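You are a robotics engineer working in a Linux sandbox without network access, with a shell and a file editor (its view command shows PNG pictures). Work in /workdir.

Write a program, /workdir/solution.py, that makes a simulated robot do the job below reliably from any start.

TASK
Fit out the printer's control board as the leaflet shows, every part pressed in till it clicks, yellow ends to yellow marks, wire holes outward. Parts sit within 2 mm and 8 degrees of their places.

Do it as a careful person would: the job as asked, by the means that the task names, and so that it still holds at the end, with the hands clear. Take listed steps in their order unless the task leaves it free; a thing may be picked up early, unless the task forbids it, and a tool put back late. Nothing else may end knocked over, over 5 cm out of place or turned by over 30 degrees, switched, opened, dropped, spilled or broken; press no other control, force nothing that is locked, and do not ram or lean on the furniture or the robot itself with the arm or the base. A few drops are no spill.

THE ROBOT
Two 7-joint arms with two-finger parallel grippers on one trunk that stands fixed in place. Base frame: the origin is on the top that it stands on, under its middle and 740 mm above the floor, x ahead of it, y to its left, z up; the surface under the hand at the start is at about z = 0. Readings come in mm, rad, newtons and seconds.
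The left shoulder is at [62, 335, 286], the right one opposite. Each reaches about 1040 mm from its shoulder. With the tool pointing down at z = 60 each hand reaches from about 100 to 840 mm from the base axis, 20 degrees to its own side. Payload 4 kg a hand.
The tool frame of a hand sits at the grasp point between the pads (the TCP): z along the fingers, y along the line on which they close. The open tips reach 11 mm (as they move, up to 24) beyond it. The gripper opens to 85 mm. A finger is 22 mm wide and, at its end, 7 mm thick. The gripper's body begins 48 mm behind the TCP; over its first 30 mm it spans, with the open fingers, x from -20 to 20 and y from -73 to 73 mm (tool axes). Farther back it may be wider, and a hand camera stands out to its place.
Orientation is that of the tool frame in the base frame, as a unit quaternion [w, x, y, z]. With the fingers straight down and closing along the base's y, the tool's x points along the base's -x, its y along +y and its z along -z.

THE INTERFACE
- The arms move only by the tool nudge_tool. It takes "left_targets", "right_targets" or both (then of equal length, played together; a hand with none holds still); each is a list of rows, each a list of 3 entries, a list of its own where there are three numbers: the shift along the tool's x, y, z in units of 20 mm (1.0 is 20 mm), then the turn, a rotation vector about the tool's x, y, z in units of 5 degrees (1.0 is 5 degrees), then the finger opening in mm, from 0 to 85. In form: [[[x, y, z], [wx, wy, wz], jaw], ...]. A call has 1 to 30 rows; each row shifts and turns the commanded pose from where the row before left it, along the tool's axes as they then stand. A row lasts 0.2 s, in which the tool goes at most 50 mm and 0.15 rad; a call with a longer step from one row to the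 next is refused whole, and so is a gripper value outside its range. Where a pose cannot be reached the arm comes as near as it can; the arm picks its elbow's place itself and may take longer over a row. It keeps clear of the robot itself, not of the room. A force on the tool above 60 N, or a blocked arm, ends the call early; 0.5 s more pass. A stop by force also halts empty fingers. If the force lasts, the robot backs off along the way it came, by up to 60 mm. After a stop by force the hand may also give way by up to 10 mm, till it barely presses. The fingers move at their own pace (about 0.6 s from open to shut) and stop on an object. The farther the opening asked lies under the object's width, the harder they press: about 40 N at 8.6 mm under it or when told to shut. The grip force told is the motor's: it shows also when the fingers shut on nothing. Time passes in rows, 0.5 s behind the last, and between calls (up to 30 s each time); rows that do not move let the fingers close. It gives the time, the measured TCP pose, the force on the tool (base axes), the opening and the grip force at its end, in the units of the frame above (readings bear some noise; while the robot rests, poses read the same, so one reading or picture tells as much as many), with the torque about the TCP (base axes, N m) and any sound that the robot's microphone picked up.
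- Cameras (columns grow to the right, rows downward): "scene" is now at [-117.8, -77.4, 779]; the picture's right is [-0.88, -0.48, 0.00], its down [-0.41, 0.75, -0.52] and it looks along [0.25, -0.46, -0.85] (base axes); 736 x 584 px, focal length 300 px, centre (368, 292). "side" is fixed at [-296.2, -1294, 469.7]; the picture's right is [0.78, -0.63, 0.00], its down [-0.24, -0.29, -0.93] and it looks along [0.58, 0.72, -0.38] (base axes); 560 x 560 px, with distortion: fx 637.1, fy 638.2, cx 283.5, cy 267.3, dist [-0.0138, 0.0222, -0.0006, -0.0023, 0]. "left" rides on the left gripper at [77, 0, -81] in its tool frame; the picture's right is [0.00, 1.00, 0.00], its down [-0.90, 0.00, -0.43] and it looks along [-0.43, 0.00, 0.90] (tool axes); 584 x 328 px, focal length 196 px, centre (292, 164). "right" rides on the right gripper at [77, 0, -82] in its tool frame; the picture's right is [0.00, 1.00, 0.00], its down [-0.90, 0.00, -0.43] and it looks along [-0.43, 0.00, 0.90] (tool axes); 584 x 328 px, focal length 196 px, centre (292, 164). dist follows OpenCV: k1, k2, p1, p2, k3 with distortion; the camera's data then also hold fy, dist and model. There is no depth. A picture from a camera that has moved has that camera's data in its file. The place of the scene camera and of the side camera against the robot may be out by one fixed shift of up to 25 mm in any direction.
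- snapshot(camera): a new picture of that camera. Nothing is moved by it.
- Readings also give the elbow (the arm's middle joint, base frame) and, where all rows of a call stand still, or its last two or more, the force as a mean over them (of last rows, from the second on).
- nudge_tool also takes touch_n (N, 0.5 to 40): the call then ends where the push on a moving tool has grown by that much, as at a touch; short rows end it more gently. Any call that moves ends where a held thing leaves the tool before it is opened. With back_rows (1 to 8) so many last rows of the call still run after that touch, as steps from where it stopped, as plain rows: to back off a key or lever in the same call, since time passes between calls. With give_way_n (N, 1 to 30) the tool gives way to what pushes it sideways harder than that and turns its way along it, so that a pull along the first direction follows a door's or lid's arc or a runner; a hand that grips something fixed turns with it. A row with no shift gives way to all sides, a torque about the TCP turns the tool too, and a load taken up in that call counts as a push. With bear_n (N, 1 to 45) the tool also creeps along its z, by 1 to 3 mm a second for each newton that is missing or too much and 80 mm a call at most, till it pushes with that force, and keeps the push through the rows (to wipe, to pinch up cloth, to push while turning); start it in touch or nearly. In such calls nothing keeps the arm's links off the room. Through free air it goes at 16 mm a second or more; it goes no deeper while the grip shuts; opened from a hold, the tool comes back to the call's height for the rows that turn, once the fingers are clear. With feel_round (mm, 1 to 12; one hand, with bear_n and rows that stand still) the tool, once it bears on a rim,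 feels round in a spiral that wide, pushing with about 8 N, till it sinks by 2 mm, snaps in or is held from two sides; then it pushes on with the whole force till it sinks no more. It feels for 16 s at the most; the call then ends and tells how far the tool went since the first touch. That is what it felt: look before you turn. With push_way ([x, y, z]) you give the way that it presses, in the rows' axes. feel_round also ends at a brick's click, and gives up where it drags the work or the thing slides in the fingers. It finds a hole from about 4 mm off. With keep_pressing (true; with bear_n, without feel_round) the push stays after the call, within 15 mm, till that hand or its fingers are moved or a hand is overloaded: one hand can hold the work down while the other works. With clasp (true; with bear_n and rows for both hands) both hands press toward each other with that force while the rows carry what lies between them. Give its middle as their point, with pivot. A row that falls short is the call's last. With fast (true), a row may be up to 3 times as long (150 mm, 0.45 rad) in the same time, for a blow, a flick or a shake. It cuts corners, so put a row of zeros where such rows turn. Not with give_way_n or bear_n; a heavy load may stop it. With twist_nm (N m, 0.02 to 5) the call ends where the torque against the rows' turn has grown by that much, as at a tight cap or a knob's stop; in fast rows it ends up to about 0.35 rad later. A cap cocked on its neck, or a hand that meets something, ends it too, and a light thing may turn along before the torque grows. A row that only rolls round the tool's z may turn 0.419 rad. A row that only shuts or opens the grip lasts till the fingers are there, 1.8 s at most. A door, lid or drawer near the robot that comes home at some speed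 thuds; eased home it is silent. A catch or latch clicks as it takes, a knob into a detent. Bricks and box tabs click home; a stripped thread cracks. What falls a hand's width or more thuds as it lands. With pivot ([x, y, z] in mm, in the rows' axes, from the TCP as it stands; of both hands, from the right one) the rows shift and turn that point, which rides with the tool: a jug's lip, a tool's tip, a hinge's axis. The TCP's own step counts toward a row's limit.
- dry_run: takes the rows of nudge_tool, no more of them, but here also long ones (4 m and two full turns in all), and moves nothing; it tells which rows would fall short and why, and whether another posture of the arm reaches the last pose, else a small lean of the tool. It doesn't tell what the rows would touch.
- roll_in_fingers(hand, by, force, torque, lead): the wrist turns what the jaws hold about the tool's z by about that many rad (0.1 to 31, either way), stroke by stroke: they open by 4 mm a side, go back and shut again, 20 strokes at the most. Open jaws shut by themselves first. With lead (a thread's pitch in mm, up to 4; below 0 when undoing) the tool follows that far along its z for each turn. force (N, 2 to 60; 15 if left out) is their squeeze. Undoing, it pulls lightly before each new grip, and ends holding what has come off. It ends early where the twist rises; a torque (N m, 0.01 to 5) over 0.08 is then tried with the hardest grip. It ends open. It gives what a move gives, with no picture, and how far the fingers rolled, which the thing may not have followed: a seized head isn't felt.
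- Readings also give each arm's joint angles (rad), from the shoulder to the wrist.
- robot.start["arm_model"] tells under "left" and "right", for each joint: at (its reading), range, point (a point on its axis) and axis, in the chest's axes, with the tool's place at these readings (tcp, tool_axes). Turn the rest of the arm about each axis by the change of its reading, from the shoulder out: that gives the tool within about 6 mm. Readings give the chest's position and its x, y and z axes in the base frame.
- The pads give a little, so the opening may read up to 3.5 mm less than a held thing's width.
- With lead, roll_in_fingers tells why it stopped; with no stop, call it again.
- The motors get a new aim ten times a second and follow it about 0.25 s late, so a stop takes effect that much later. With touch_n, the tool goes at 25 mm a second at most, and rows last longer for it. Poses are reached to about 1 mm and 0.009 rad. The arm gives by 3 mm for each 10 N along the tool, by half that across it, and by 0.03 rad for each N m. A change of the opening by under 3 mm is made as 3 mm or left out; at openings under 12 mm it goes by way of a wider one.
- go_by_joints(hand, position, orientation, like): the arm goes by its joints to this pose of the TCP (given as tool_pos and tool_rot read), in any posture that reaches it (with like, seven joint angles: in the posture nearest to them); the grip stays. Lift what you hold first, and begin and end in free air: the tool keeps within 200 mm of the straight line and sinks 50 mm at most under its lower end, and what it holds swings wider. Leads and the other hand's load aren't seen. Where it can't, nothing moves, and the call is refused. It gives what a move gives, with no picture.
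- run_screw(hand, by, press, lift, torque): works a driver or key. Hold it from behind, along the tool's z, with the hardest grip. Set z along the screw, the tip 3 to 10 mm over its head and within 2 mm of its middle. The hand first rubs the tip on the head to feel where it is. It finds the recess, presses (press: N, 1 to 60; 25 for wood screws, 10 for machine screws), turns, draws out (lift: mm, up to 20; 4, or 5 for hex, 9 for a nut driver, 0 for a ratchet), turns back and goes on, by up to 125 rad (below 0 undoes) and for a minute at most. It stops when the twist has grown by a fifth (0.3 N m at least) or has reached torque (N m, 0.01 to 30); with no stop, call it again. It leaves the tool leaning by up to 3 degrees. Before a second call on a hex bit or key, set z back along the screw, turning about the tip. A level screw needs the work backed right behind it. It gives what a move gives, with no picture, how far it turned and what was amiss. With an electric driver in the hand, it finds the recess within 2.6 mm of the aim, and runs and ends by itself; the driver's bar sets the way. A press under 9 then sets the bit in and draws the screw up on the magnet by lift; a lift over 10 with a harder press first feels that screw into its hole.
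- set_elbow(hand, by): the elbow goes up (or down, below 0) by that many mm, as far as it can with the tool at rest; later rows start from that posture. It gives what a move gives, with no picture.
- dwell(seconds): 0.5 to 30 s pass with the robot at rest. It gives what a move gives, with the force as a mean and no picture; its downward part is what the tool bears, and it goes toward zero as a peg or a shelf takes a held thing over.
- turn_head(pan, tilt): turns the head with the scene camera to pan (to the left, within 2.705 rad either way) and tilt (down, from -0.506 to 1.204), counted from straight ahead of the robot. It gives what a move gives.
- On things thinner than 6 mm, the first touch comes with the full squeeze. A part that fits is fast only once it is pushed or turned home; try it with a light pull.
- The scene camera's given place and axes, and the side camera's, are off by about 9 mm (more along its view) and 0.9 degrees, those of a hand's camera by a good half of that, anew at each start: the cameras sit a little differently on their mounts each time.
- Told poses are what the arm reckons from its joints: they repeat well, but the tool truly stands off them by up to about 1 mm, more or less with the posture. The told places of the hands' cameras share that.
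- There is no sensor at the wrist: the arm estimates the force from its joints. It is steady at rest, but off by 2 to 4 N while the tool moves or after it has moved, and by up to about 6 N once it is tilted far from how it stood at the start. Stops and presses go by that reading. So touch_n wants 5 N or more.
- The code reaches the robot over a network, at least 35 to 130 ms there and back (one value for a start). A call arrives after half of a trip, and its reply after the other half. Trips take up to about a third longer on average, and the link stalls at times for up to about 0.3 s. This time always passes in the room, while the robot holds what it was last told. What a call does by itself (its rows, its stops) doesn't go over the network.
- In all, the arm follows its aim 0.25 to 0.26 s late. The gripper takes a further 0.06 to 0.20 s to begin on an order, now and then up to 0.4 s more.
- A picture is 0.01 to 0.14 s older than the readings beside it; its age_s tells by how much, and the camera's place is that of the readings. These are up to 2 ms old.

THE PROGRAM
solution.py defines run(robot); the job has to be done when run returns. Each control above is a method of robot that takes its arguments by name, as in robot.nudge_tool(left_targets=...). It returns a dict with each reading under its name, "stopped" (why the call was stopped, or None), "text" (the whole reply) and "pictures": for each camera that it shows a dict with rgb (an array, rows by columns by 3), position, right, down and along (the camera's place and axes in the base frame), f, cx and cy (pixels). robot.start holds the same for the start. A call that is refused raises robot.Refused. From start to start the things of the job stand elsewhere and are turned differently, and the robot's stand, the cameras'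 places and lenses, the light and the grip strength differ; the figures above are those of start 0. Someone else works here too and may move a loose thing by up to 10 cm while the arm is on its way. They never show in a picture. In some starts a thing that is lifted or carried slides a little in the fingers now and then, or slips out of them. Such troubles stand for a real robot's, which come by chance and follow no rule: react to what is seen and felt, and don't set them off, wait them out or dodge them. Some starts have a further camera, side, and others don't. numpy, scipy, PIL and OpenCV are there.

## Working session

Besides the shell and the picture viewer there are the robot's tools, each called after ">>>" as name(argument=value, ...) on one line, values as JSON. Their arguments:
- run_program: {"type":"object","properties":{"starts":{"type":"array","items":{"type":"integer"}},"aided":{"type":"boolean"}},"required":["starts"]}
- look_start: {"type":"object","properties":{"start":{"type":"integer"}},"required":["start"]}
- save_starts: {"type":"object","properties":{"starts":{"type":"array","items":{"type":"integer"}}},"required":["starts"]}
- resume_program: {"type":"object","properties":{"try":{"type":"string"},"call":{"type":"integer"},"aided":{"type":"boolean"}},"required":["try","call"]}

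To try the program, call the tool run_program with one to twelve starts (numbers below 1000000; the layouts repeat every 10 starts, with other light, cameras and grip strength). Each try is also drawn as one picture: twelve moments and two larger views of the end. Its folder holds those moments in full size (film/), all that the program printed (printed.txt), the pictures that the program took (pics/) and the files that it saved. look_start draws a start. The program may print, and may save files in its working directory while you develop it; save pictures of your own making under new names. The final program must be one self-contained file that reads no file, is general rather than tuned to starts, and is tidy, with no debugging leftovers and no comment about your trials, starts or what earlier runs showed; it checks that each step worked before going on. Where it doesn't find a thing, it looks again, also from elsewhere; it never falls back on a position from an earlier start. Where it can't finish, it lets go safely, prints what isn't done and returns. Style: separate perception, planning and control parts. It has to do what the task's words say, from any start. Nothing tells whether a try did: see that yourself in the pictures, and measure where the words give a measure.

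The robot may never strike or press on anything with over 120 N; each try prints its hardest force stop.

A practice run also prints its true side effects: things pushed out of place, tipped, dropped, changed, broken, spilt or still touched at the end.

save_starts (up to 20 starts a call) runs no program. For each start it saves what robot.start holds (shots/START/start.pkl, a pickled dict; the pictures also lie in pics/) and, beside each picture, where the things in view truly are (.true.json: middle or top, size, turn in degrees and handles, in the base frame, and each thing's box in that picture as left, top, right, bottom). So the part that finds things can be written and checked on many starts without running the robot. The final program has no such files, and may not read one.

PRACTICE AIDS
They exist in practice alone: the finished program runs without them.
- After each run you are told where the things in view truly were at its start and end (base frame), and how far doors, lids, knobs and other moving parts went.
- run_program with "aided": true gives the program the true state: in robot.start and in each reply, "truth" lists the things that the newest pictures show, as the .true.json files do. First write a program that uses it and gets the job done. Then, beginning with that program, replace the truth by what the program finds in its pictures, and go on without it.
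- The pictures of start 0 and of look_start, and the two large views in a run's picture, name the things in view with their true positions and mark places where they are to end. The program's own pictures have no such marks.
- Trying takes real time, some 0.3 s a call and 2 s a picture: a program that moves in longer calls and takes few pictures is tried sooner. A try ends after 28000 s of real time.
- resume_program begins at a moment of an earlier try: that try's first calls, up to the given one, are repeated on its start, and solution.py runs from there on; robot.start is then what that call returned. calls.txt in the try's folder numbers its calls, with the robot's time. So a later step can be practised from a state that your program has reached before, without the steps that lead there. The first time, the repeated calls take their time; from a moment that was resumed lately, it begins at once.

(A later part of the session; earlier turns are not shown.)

View /workdir/pics/a.png

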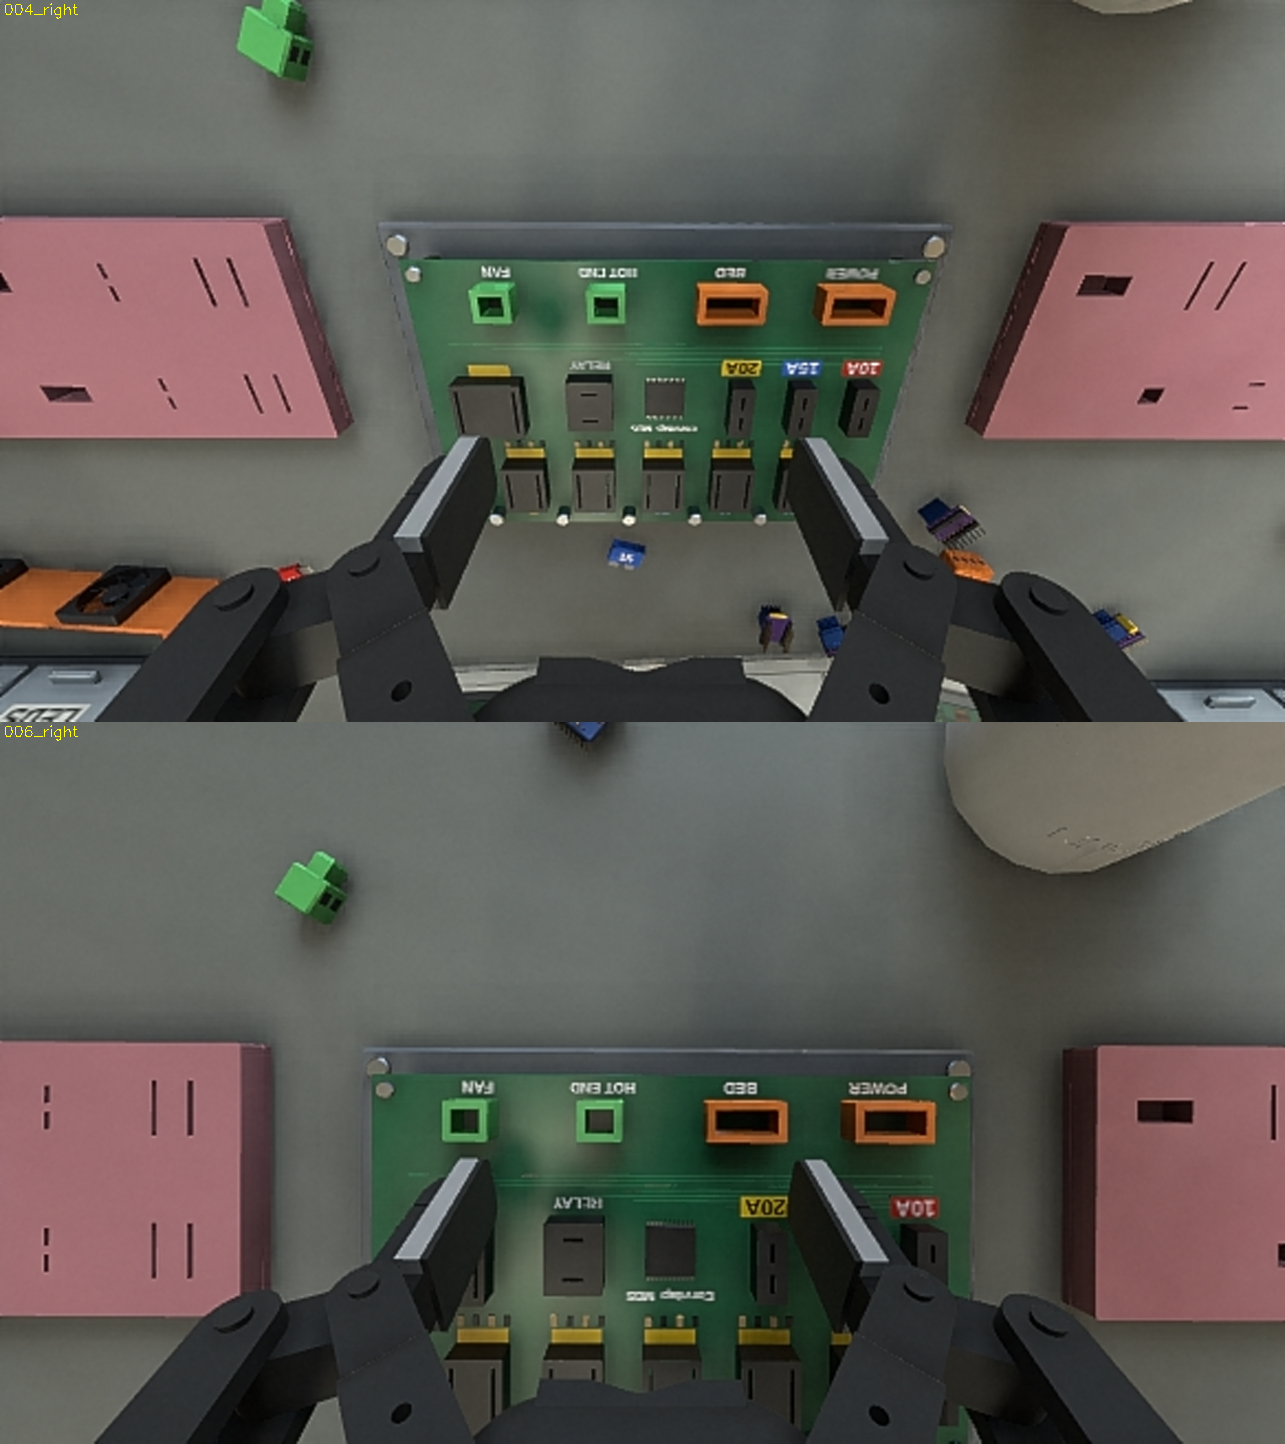

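View /workdir/pics/b.png

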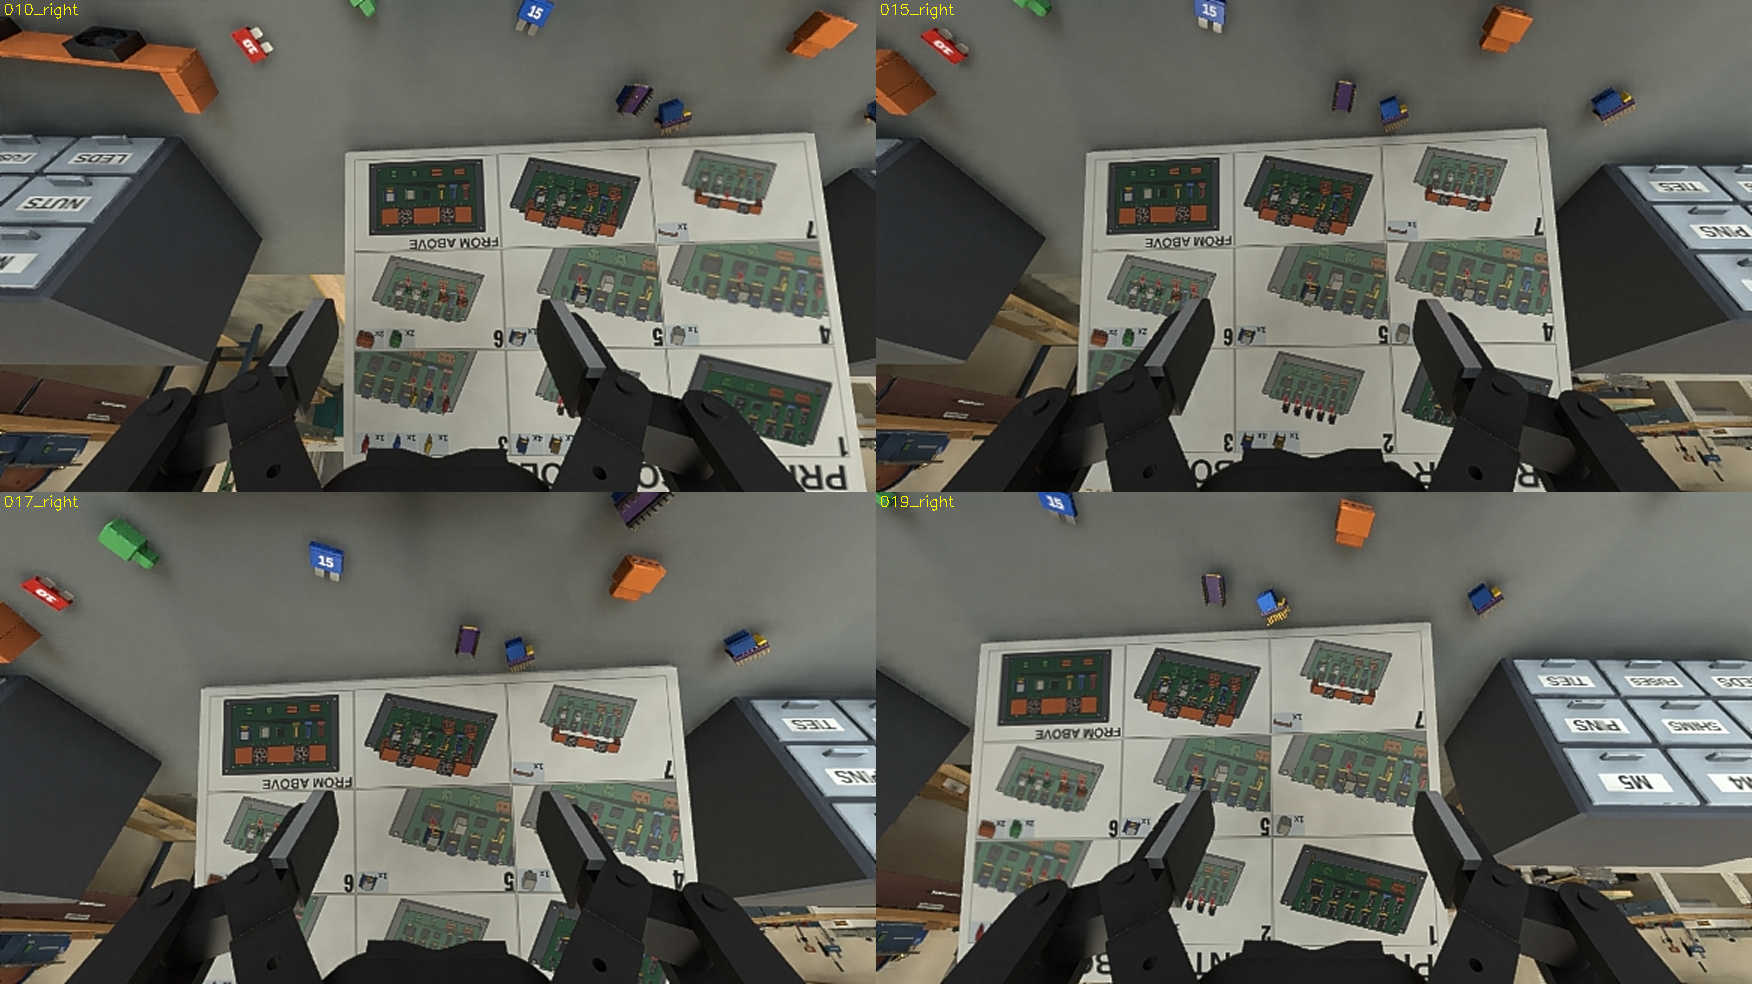

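```bash
cd /workdir; cat > kin0.py <<'E'
import pickle,numpy as np
from scipy.spatial.transform import Rotation as Ro
np.set_printoptions(precision=3,suppress=True,linewidth=150)
def fk(m,q):
    P=np.array(m['point']);A=np.array(m['axis']);t=np.array(m['tcp']);T=np.array(m['tool_axes']).T
    A=A/np.linalg.norm(A,axis=1)[:,None]
    for i in range(7):
        R=Ro.from_rotvec(A[i]*(q[i]-m['at'][i])).as_matrix()
        P[i+1:]=(P[i+1:]-P[i])@R.T+P[i];A[i+1:]=A[i+1:]@R.T;t=R@(t-P[i])+P[i];T=R@T
    return P,A,t,T
for s in (0,1,5):
    S=pickle.load(open(f'shots/{s}/start.pkl','rb'))
    for h in ('left','right'):
        P,A,t,T=fk(S['arm_model'][h],np.zeros(7))
        if s==0: print(h);print(np.c_[P,A])
        print(t,T.ravel())
S0=pickle.load(open(f'shots/0/start.pkl','rb'))
for s in range(20):
    S=pickle.load(open(f'shots/{s}/start.pkl','rb'))
    o=[]
    for h in ('left','right'):
        P,A,t,T=fk(S0['arm_model'][h],S[h+'_joint angles'])
        o.append(t+S['chest position']-np.array(S[h+'_tool_pos']))
    p=S['pictures']
    print(s,o[0].round(1),o[1].round(1),S['left_tool_pos'],S['right_tool_pos'],p['right']['f'],p['left']['f'],p['right']['cx'],p['right']['rgb'].shape,'dist' in p['right'],p['scene']['f'],'side' in p)
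E
python3 kin0.py; python3 -c "import numba" ; which gcc cc g++; pip list 2>/dev/null | head -40
```

```text
left
[[  60.     330.    -128.3      0.       0.      -1.   ]
 [  59.965  335.413    0.      -0.       1.       0.   ]
 [  60.01   341.776  210.41     0.      -0.       1.   ]
 [  60.019  335.422  420.778    0.       1.       0.   ]
 [  60.032  329.03   629.186    0.       0.       1.   ]
 [  60.006  328.785  735.169    0.       1.      -0.   ]
 [  60.05   328.664  902.569   -0.      -0.       1.   ]]
[  60.049  328.715 1044.669] [-1. -0. -0.  0. -1. -0. -0. -0.  1.]
right
[[  60.    -330.    -128.3      0.       0.       1.   ]
 [  59.993 -335.42     0.       0.       1.       0.   ]
 [  60.004 -341.78   210.403    0.      -0.      -1.   ]
 [  60.    -335.375  420.846    0.       1.       0.   ]
 [  60.008 -329.028  629.251    0.       0.      -1.   ]
 [  59.967 -328.871  735.157    0.       1.       0.   ]
 [  59.921 -328.663  902.657    0.       0.      -1.   ]]
[  59.83  -328.74  1044.657] [-1. -0. -0.  0. -1. -0. -0. -0.  1.]
[  59.978  328.511 1044.639] [-1.  0. -0. -0. -1. -0. -0. -0.  1.]
[  59.944 -328.642 1044.78 ] [-1.  0. -0. -0. -1.  0. -0.  0.  1.]
[  59.759  328.589 1044.665] [-1. -0. -0.  0. -1. -0. -0. -0.  1.]
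[  59.908 -328.636 1044.724] [-1.  0. -0. -0. -1.  0. -0.  0.  1.]
0 [ 0.6 -0.1  0.4] [ 0.3 -0.5 -0.2] [459.7, -18.2, 359.2] [206.4, -781.7, 272.3] 196.1 196.1 292.0 (328, 584, 3) False 300.1 True
1 [ 0.1  0.1 -0.1] [ 0.  -0.   0.2] [543.5, -0.0, 326.4] [62.5, -676.6, 316.1] 196.1 196.1 292.0 (328, 584, 3) False 306.3 True
2 [-0.5 -0.4 -0. ] [-0.4 -0.7 -0.1] [375.9, -19.1, 265.0] [439.5, -611.3, 277.6] 196.1 196.1 292.0 (328, 584, 3) False 341.9 True
3 [0.1 0.  0.4] [-0.1  0.5  0.2] [536.9, -83.8, 286.7] [401.3, -486.9, 326.0] 196.1 196.1 292.0 (328, 584, 3) False 351.2 True
4 [-0.   0.1 -0.6] [-0.1  0.1  0.2] [373.5, -43.4, 262.4] [395.9, -586.5, 359.1] 196.1 196.1 292.0 (328, 584, 3) False 334.3 True
5 [ 0.2 -0.3  0.6] [-0.2  0.  -0.3] [372.6, -49.0, 259.1] [63.6, -676.5, 340.3] 196.1 196.1 292.0 (328, 584, 3) False 348.8 True
6 [-0.4 -0.3 -0.6] [-0.4  0.1  0.2] [369.4, -70.9, 359.3] [62.2, -676.5, 327.3] 196.1 196.1 292.0 (328, 584, 3) False 306.2 True
7 [0.1 0.  0.1] [-0.  -0.3  0.3] [459.8, -11.5, 359.2] [419.3, -466.2, 316.2] 196.1 196.1 292.0 (328, 584, 3) False 368.8 True
8 [-0.2 -0.6  0.6] [ 0.5 -0.2 -0.1] [459.9, -19.2, 359.4] [488.5, -555.2, 300.7] 196.1 196.1 292.0 (328, 584, 3) False 334.4 True
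9 [ 0.4  0.3 -0.2] [-0.1 -0.2  0. ] [543.0, 30.0, 327.4] [437.0, -322.9, 277.3] 196.1 196.1 292.0 (328, 584, 3) False 329.9 True
10 [ 0.4  0.6 -0.2] [-0.6  0.7  0.2] [372.2, -55.4, 264.9] [168.1, -662.9, 326.4] 196.1 196.1 292.0 (328, 584, 3) False 333.9 True
11 [-0.4 -0.4 -0.4] [-0.1 -0.2 -0.2] [540.5, -56.2, 312.7] [64.7, -801.0, 283.0] 196.1 196.1 292.0 (328, 584, 3) False 288.6 True
12 [-0.4  0.   0.3] [-0.3  0.2  0.5] [541.9, -38.4, 321.6] [208.1, -781.0, 288.4] 196.1 196.1 292.0 (328, 584, 3) False 368.3 True
13 [-0.  -0.2 -0.2] [-0.2  0.1  0.1] [537.2, -80.2, 315.6] [346.3, -522.6, 353.4] 196.1 196.1 292.0 (328, 584, 3) False 347.9 True
14 [-0.2  0.6 -0.3] [-0.7 -0.4 -0. ] [374.9, -37.3, 256.1] [397.3, -484.7, 327.3] 196.1 196.1 292.0 (328, 584, 3) False 381.6 True
15 [-0.   0.4 -0.4] [ 0.3 -0.3  0. ] [538.0, -74.9, 297.6] [62.1, -676.5, 356.6] 196.1 196.1 292.0 (328, 584, 3) False 305.1 True
16 [-0.1  0.1 -0. ] [ 0.4  0.6 -0.5] [371.7, -58.3, 335.9] [62.3, -677.0, 318.0] 196.1 196.1 292.0 (328, 584, 3) False 316.2 True
17 [-0.  -0.2  0.3] [-0.  -0.9  0. ] [538.9, -71.3, 311.9] [458.8, -544.8, 343.6] 196.1 196.1 292.0 (328, 584, 3) False 286.5 True
18 [0.2 0.3 0.1] [0.3 0.4 0.4] [459.8, -22.8, 359.8] [345.5, -302.8, 357.8] 196.1 196.1 292.0 (328, 584, 3) False 329.5 True
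19 [0.2 0.3 0.1] [-0.3  0.6  0.2] [368.6, 71.8, 348.2] [404.0, -364.0, 283.6] 196.1 196.1 292.0 (328, 584, 3) False 309.1 TrueTraceback (most recent call last):
  File "<string>", line 1, in <module>
    import numba
ModuleNotFoundError: No module named 'numba'
which: no gcc in (/usr/local/sbin:/usr/local/bin:/usr/sbin:/usr/bin:/sbin:/bin)
which: no cc in (/usr/local/sbin:/usr/local/bin:/usr/sbin:/usr/bin:/sbin:/bin)
which: no g++ in (/usr/local/sbin:/usr/local/bin:/usr/sbin:/usr/bin:/sbin:/bin)
```

```bash
mkdir -p /workdir/dev; cd /workdir/dev; cat > xlib.py <<'E'
"""exploration helpers (development only)"""
import numpy as np, time, pickle, json, os
from scipy.spatial.transform import Rotation as Ro
np.set_printoptions(precision=2,suppress=True,linewidth=160)
def q2R(q): return Ro.from_quat([q[1],q[2],q[3],q[0]]).as_matrix()
def R2q(R):
    x,y,z,w=Ro.from_matrix(R).as_quat(); return [float(w),float(x),float(y),float(z)]
DOWN=np.diag([-1.,1,-1])
def Rz(a): return Ro.from_euler('z',a,degrees=True).as_matrix()
def Ry(a): return Ro.from_euler('y',a,degrees=True).as_matrix()
def Rx(a): return Ro.from_euler('x',a,degrees=True).as_matrix()
def tool(az,lean):
    "camera on the side az (deg, base); lean>0: wrist leans to the camera's side (camera down)"
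    return Rz(az)@Ry(lean)@np.diag([1.,-1,-1])
def rot(axis,q):
    K=np.array([[0,-axis[2],axis[1]],[axis[2],0,-axis[0]],[-axis[1],axis[0],0]])
    return np.eye(3)+np.sin(q)[:,None,None]*K+(1-np.cos(q))[:,None,None]*(K@K)
class Chain:
    def __init__(s,m,chest):
        P=np.array(m['point']);A=np.array(m['axis']);t=np.array(m['tcp']);T=np.array(m['tool_axes']).T
        A=A/np.linalg.norm(A,axis=1)[:,None]
        for i in range(7):
            R=Ro.from_rotvec(-A[i]*m['at'][i]).as_matrix()
            P[i+1:]=(P[i+1:]-P[i])@R.T+P[i];A[i+1:]=A[i+1:]@R.T;t=R@(t-P[i])+P[i];T=R@T
        s.P=np.vstack([P,t])+chest;s.A=np.round(A);s.T=np.round(T);s.lim=np.array(m['range'])
    def fk(s,q):
        q=np.atleast_2d(q);R=np.tile(np.eye(3),(len(q),1,1));p=np.tile(s.P[0],(len(q),1));ps=[p];ax=[]
        for i in range(7):
            ax.append(R@s.A[i]);R=R@rot(s.A[i],q[:,i]);p=p+R@(s.P[i+1]-s.P[i]);ps.append(p)
        return np.stack(ps,1),np.stack(ax,1),R@s.T
    def refine(s,q,p,R,n=4):
        for _ in range(n):
            ps,ax,Rt=s.fk(q)
            e=np.c_[(p-ps[:,7])/300,Ro.from_matrix(R@Rt.transpose(0,2,1)).as_rotvec()]
            J=np.concatenate([np.cross(ax,ps[:,7:8]-ps[:,:7])/300,ax],2)
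            q=q+(J@np.linalg.solve(J.transpose(0,2,1)@J+1e-4*np.eye(6),e[...,None]))[...,0]
        ps,ax,Rt=s.fk(q)
        return q,np.linalg.norm(p-ps[:,7],axis=1)
    def ik(s,p,R,sw=np.radians(np.arange(-100,101,10))):
        S=np.r_[s.P[0,:2],s.P[1,2]];L1=s.P[3,2]-s.P[1,2];L2=s.P[5,2]-s.P[3,2];L3=s.P[7,2]-s.P[5,2]
        W=p-R[:,2]*L3;d=W-S;D=np.linalg.norm(d);c=(D*D-L1*L1-L2*L2)/(2*L1*L2)
        if abs(c)>=1: return np.zeros((0,7))
        q4=np.arccos(c);n=d/D;u=np.array([0,0,1.])-n[2]*n;u/=np.linalg.norm(u);v=np.cross(n,u)
        a=(L1*L1-L2*L2+D*D)/(2*D);h=np.sqrt(L1*L1-a*a)
        E=a*n+h*(np.cos(sw)[:,None]*u+np.sin(sw)[:,None]*v)
        z=E/L1;f=(d-E)/L2;y=np.cross(z,f);y/=np.linalg.norm(y,axis=1)[:,None]
        R3=np.stack([np.cross(y,z),y,z],2);R4=np.stack([np.cross(y,f),y,f],2);R7=R4.transpose(0,2,1)@R@s.T.T
        def zyz(M,sg): return np.c_[np.arctan2(sg*M[:,1,2],sg*M[:,0,2]),sg*np.arccos(np.clip(M[:,2,2],-1,1)),np.arctan2(sg*M[:,2,1],-sg*M[:,2,0])]
        q=np.vstack([np.c_[zyz(R3,a),np.full(len(sw),q4),zyz(R7,b)] for a in(1,-1) for b in(1,-1)])*s.A.sum(1)
        q,e=s.refine(q,p,R)
        ok=(e<1)&(q>s.lim[:,0]+.04).all(1)&(q<s.lim[:,1]-.04).all(1)
        return q[ok]
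class Bot:
    def __init__(s,robot):
        s.r=robot; s.last=dict(robot.start); s.shots=[]
        am=robot.start.get('arm_model') or pickle.load(open('/workdir/shots/0/start.pkl','rb'))['arm_model']
        s.ch={h:Chain(am[h],np.array([0,0,285.8])) for h in('left','right')}
        s.jaw={h:s.last[h+'_finger_gap'] for h in s.ch}; s.jaw={h:min(85,v) for h,v in s.jaw.items()}
    def pose(s,h): return np.array(s.last[h+'_tool_pos']),q2R(s.last[h+'_tool_rot'])
    def q(s,h): return np.array(s.last[h+'_joint angles'])
    def best(s,h,p,R):
        q=s.ch[h].ik(np.array(p,float),R)
        if not len(q): return None
        ps,_,_=s.ch[h].fk(q);lim=s.ch[h].lim
        m=np.minimum(q-lim[:,0],lim[:,1]-q)
        c=np.abs(q-s.q(h)).sum(1)*.3-ps[:,3,2]/100+(np.maximum(0,.3-m)*10).sum(1)
        return q[c.argmin()]
    def goto(s,h,p,R,via=330):
        "up, across by joints, down"
        p=np.array(p,float);p0,R0=s.pose(h)
        qf=s.best(h,p,R)
        if qf is None: print('no ik',h,p);return False
        try:
            if np.abs(qf-s.q(h)).max()>.7:
                if p0[2]<150: s.move(h,p0+[0,0,150-p0[2]],R0)
                pu=p+[0,0,max(0,150-p[2])];qu,_=s.ch[h].refine(qf[None],pu,R,8)
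                s.last.update(s.r.go_by_joints(hand=h,position=list(pu),orientation=R2q(R),like=list(qu[0])))
            s.move(h,p,R)
        except s.r.Refused as e: print('refused',h,p,e);return False
        return np.linalg.norm(s.pose(h)[0]-p)<3
    def rows(s,h,p,R,step=45,hold=0):
        p0,R0=s.pose(h); p=np.array(p,float)
        rv=Ro.from_matrix(R0.T@R).as_rotvec()
        n=int(max(np.linalg.norm(p-p0)/step,np.linalg.norm(rv)/0.14))+1
        rows=[];Rc=R0
        for i in range(n):
            rows.append([list(Rc.T@(p-p0)/n/20),list(np.degrees(rv/n)/5),s.jaw[h]]); Rc=Rc@Ro.from_rotvec(rv/n).as_matrix()
        return rows+[[[0,0,0],[0,0,0],s.jaw[h]]]*hold
    def move(s,h,p,R,step=45,hold=0,v=False,**kw):
        t=time.time()
        s.last.update(s.r.nudge_tool(**{h+'_targets':s.rows(h,p,R,step,hold)},**kw))
        p1,R1=s.pose(h)
        if v or s.last['stopped'] or np.linalg.norm(p1-p)>3: print('move',h,np.array(p),'err',(p1-p).round(2),np.degrees(Ro.from_matrix(R1@R.T).as_rotvec()).round(2),s.last['stopped'],'F',s.last[h+'_wrist_force'],'gap',s.last[h+'_finger_gap'],[l for l in s.last['text'].split('\n') if 'sound' in l or 'click' in l],round(time.time()-t,1))
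    def grip(s,h,w,n=2):
        s.jaw[h]=w; s.last.update(s.r.nudge_tool(**{h+'_targets':[[[0,0,0],[0,0,0],w]]*n}))
        return s.last[h+'_finger_gap']
    def snap(s,h,tag=''):
        r=s.r.snapshot(camera=h);pic=r['pictures'][h]
        d=dict(pic);d.update(tag=tag,hand=h,truth=r.get('truth'),state={k:v for k,v in s.last.items() if k not in('pictures','truth','text','arm_model')})
        s.shots.append(d);pickle.dump(d,open(f'shot{len(s.shots):03d}.pkl','wb'))
        return d
    def view(s,h,target,az,lean,dist,ray=10,tag=''):
        "put target at dist from the camera on the ray 'ray' degrees from tool z towards the fingers"
        R=tool(az,lean);a=np.radians(ray)
        p=np.array(target)-R@(np.array([77,0,-81.5])+dist*np.array([-np.sin(a),0,np.cos(a)]))
        if s.goto(h,p,R): return s.snap(h,tag)
E
cat > sheet.py <<'E'
import sys,glob,pickle,cv2,numpy as np
# sheet.py run tagprefix out cols scale [crop x0 y0 x1 y1]
run,pre,out,cols,sc=sys.argv[1],sys.argv[2],sys.argv[3],int(sys.argv[4]),float(sys.argv[5])
crop=list(map(int,sys.argv[6:10]))
ims=[]
for f in sorted(glob.glob(f'/workdir/runs/{run}*/shot*.pkl')):
    d=pickle.load(open(f,'rb'))
    if not any(d['tag'].startswith(p) for p in pre.split(',')): continue
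    im=d['rgb'][...,::-1]
    if crop: im=im[crop[1]:crop[3],crop[0]:crop[2]]
    im=cv2.resize(im,None,fx=sc,fy=sc,interpolation=cv2.INTER_CUBIC)
    cv2.putText(im,f.split('/')[-2][-3:]+' '+f[-7:-4]+' '+d['tag'],(3,14),0,0.5,(0,255,255),1); ims.append(im)
h=max(i.shape[0] for i in ims);w=max(i.shape[1] for i in ims);rows=(len(ims)+cols-1)//cols
M=np.zeros((rows*h,cols*w,3),np.uint8)
for k,i in enumerate(ims): M[k//cols*h:k//cols*h+i.shape[0],k%cols*w:k%cols*w+i.shape[1]]=i
cv2.imwrite('/workdir/pics/'+out,M)
E
cd /workdir; cat > solution.py <<'E'
import sys; sys.path.insert(0,'/workdir/dev')
from xlib import *
def run(robot):
    b=Bot(robot); h='right'
    b.goto('left',[350,330,350],DOWN)
    # leaflet, face leans back; camera on the upper side
    for k,(y,z) in enumerate([(y,z) for z in (55,135,215) for y in (-340,-470,-600)]):
        T=np.array([445+z*0.68,y,z]); 
        hh='left' if y>-400 else 'right'
        if hh=='left':
            b.view('right',T,0,-62,125,ray=0,tag='leaf') 
        else: b.view('right',T,0,-62,125,ray=0,tag='leaf')
    b.goto(h,[300,-560,250],DOWN)
    C=np.array([220,-490,10])
    for az,lean,dist,ray in [(180,0,200,10),(180,20,150,0),(-90,0,170,10),(-90,25,140,5),(0,0,170,10),(0,25,140,5),(90,0,170,10),(-45,20,150,0),(-135,20,150,0),(90,-30,190,0)]:
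        b.view(h,C,az,lean,dist,ray,tag='board')
    for x,y in [(185,-545),(185,-490),(185,-435),(250,-545),(250,-490),(250,-435)]:
        b.view(h,[x,y,12],0,8,112,-8,tag='near')
        b.view(h,[x,y,12],-90,25,85,0,tag='low')
    b.goto(h,[300,-560,250],DOWN)
E
```

```text
(no output)
```

>>> run_program(starts=[0])

```text
start 0: the program ran to its end; ended at 110 s after 54 calls; force stops 0; side effects: none; picture: runs/004_start0/film.png
truly, at the start (base frame, mm): stepper driver middle [417.0, -192.0, 7.0], turned 49.0 degrees; stepper driver middle [424.0, -365.0, 7.0], turned 24.0 degrees; stepper driver middle [408.0, -408.0, 11.0], turned 83.0 degrees; stepper driver middle [322.0, -328.0, 11.0], turned 50.0 degrees; extruder driver middle [333.0, -113.0, 7.0], turned -85.0 degrees; blade fuse middle [375.0, -690.0, 3.0], turned 108.0 degrees; blade fuse middle [358.0, -499.0, 3.0], turned -17.0 degrees; blade fuse middle [181.0, -902.0, 3.0], turned -89.0 degrees; wide terminal block middle [367.0, -305.0, 7.0], turned -101.0 degrees; wide terminal block middle [89.0, -889.0, 7.0], turned 110.0 degrees; narrow terminal block middle [114.0, -608.0, 6.0], turned 147.0 degrees; narrow terminal block middle [346.0, -608.0, 6.0], turned 30.0 degrees; plug-in relay middle [92.0, -133.0, 8.0], turned -164.0 degrees; radio module middle [45.0, -510.0, 8.0], turned 140.0 degrees; fan bridge middle [383.0, -822.0, 16.0], turned -95.0 degrees; parts holder middle [220.0, -720.0, 7.0], turned -90.0 degrees
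truly, at the end (base frame, mm): stepper driver middle [417.0, -192.0, 7.0], turned 49.0 degrees; stepper driver middle [424.0, -365.0, 7.0], turned 24.0 degrees; stepper driver middle [408.0, -408.0, 11.0], turned 83.0 degrees; stepper driver middle [322.0, -328.0, 11.0], turned 50.0 degrees; extruder driver middle [333.0, -113.0, 7.0], turned -85.0 degrees; blade fuse middle [375.0, -690.0, 3.0], turned 108.0 degrees; blade fuse middle [358.0, -499.0, 3.0], turned -17.0 degrees; blade fuse middle [181.0, -902.0, 3.0], turned -89.0 degrees; wide terminal block middle [367.0, -305.0, 7.0], turned -101.0 degrees; wide terminal block middle [89.0, -889.0, 7.0], turned 110.0 degrees; narrow terminal block middle [114.0, -608.0, 6.0], turned 147.0 degrees; narrow terminal block middle [346.0, -608.0, 6.0], turned 30.0 degrees; plug-in relay middle [92.0, -133.0, 8.0], turned -164.0 degrees; radio module middle [45.0, -510.0, 8.0], turned 140.0 degrees; fan bridge middle [383.0, -822.0, 16.0], turned -95.0 degrees; parts holder middle [220.0, -720.0, 7.0], turned -90.0 degrees
no ik right [ 407.84 -340.      7.44]
no ik right [ 407.84 -470.      7.44]
move right [ 407.84 -600.      7.44] err [1.56 0.3  6.96] [-0.12  0.56  0.2 ] None F [-0.9, -2.1, 22.0] gap 85.8 [] 0.6
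no ik right [ 462.24 -340.     87.44]
no ik right [ 462.24 -470.     87.44]
move right [ 462.24 -600.     87.44] err [-1.54 -0.4  -5.34] [ 0.33 -0.67 -0.33] None F [-1.4, -1.5, 0.6] gap 85.0 [] 0.4
no ik right [ 516.64 -340.    167.44]
no ik right [ 516.64 -470.    167.44]
no ik right [ 268.93 -490.    100.7 ]
no ik right [ 220.   -442.52   95.92]
no ik right [ 172.52 -490.     95.92]
no ik right [  97.41 -545.     54.01]
no ik right [  97.41 -490.     54.01]
no ik right [  97.41 -435.     54.01]
no ik right [ 185.   -366.69   47.71]
no ik right [ 162.41 -490.     54.01]
no ik right [ 162.41 -435.     54.01]
```

```bash
cd /workdir/dev; python3 sheet.py 004 leaf a.png 2 1.5; python3 sheet.py 004 board b.png 3 1.1
```

```text
(no output)
```

View /workdir/pics/a.png

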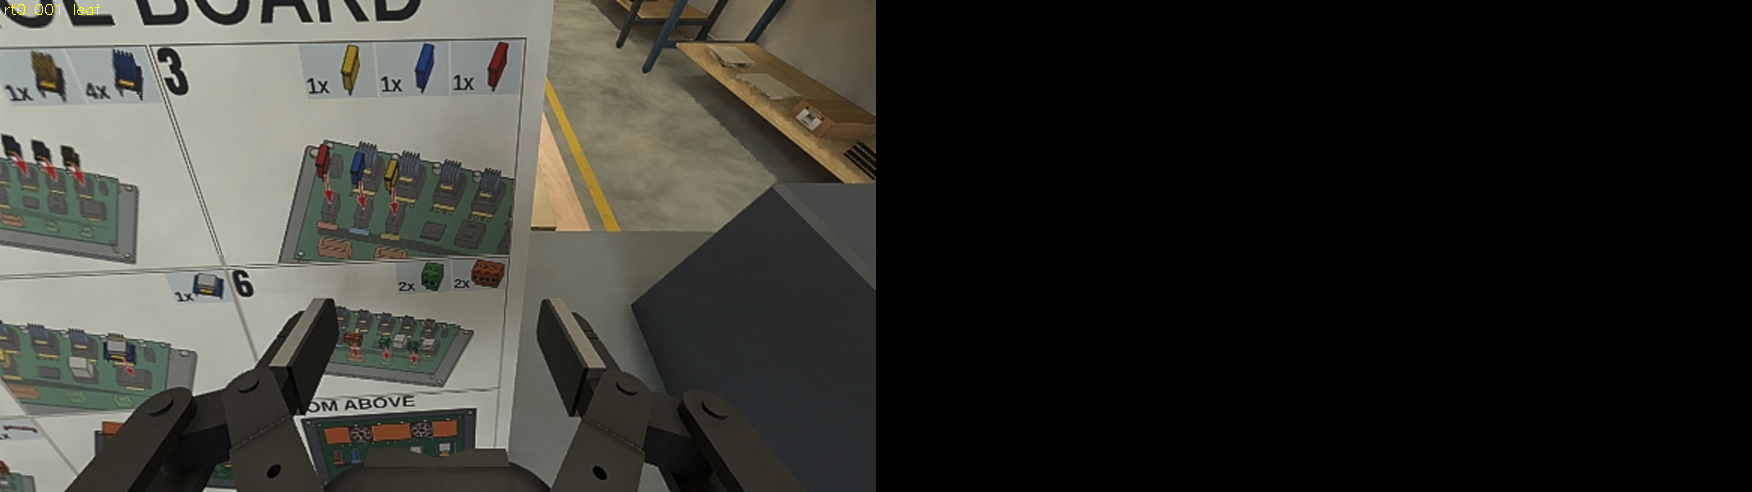

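View /workdir/pics/b.png

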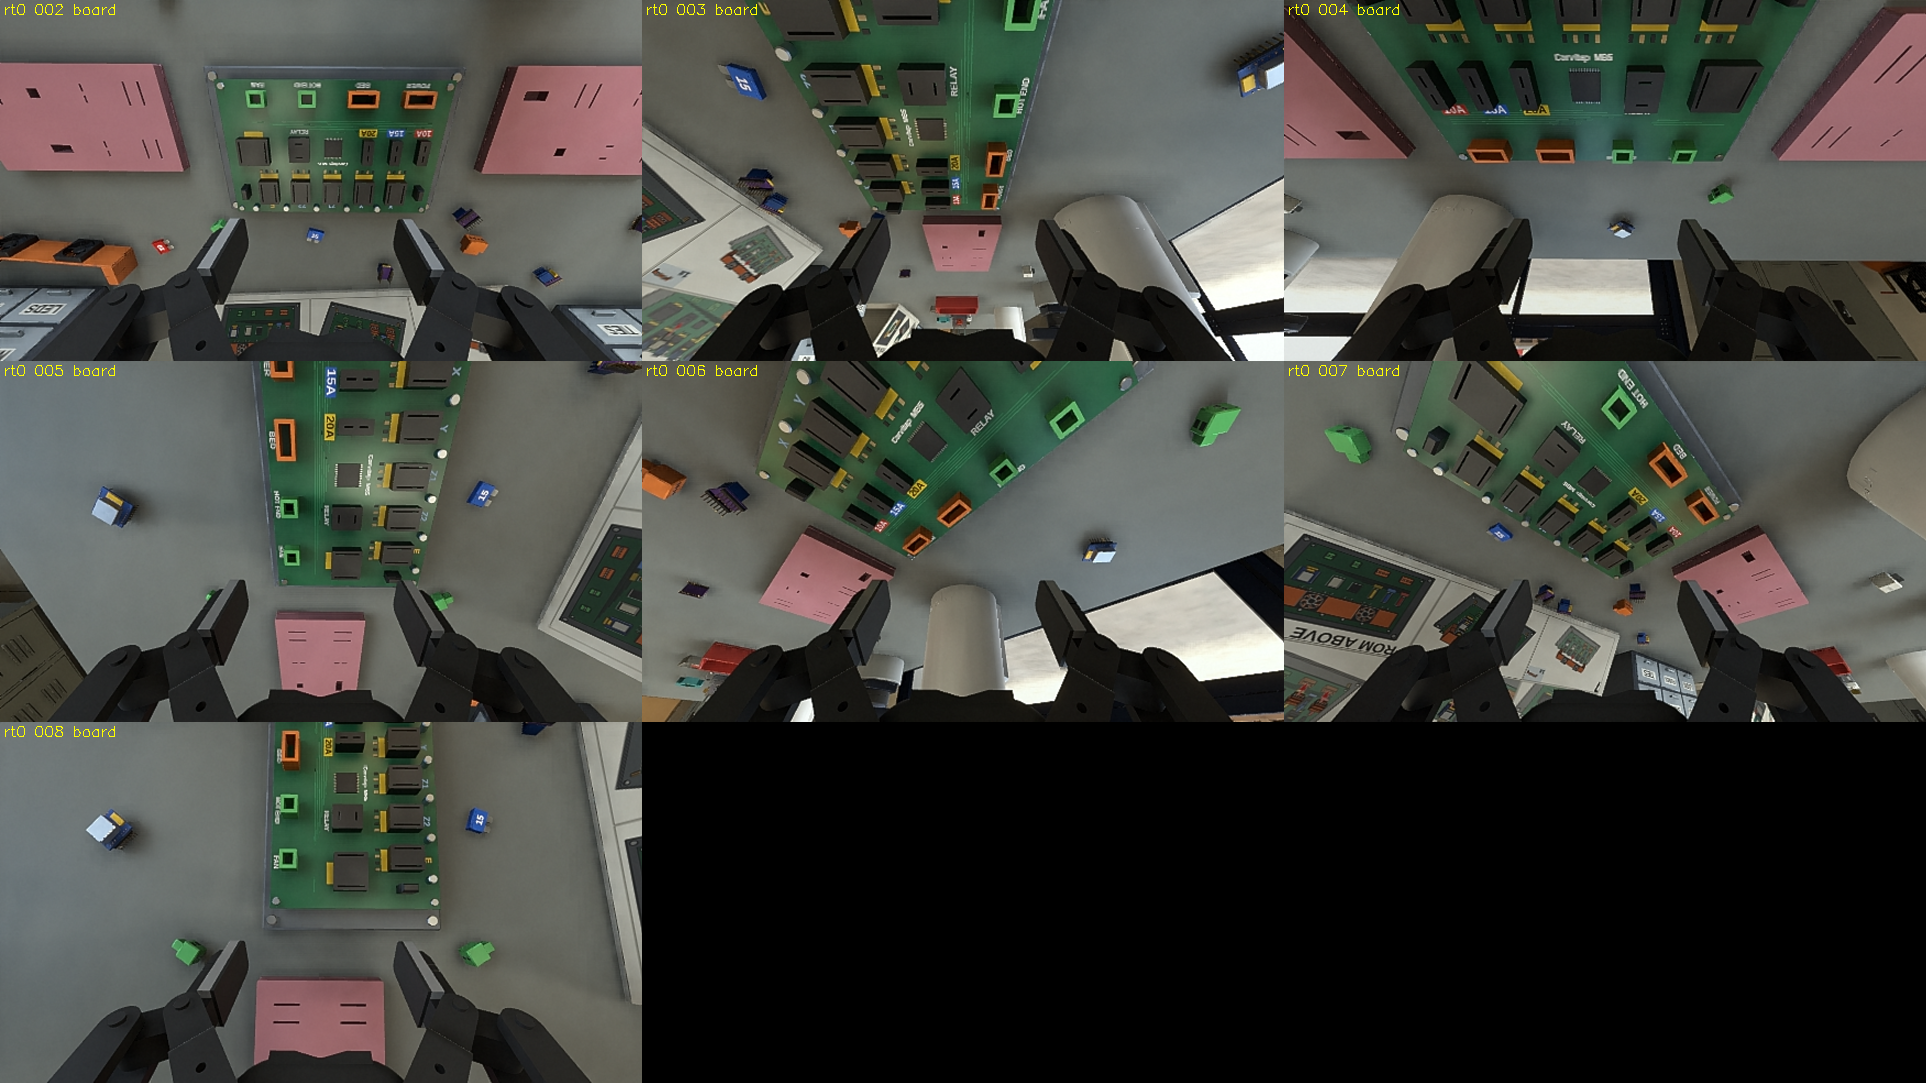

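```bash
cd /workdir; cat > solution.py <<'E'
import sys; sys.path.insert(0,'/workdir/dev')
from xlib import *
import cv2
def cam(b,h,x,y,z,az,lean=-25.5,tag='sur'):
    R=tool(az,lean); p=np.array([x,y,z])-R@[77,0,-81.5]
    if b.goto(h,p,R): return b.snap(h,tag)
def green(shots):
    P=[]
    for d in shots:
        hsv=cv2.cvtColor(d['rgb'],cv2.COLOR_RGB2HSV)
        m=((hsv[...,0]>55)&(hsv[...,0]<95)&(hsv[...,1]>90)).astype(np.uint8)
        v,u=np.nonzero(m)
        r=d['along']+np.outer((u-d['cx'])/d['f'],d['right'])+np.outer((v-d['cy'])/d['f'],d['down'])
        p=d['position']+r*((8-d['position'][2])/r[:,2])[:,None]
        P.append(p[(p[:,0]>50)&(p[:,0]<380)&(r[:,2]<0)&(np.abs(p[:,1]+300)<500)])
    return np.median(np.vstack(P),0)
def run(robot):
    b=Bot(robot)
    b.goto('left',[330,330,350],DOWN)
    cam(b,'right',230,-760,330,-90); cam(b,'right',260,-540,330,-90); cam(b,'right',230,-680,330,90)
    b.goto('right',[200,-750,350],DOWN)
    cam(b,'left',230,-300,330,-90); cam(b,'left',230,-80,330,-90); cam(b,'left',260,-40,330,90)
    C=green(b.shots); print('board',C)
    h='left' if C[1]>-400 else 'right'
    if h=='right': b.goto('left',[330,330,350],DOWN)
    cam(b,h,C[0]+45,C[1],170,180,tag='board') or cam(b,h,C[0]+45,C[1],170,180,-10,tag='board') or cam(b,h,C[0],C[1]+(60 if h=='left' else -60),190,-90 if h=='left' else 90,tag='board')
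    cam(b,h,330,C[1],260,180,5,tag='leaf') or cam(b,h,330,C[1],330,180,0,tag='leaf')
E
```

```text
(no output)
```

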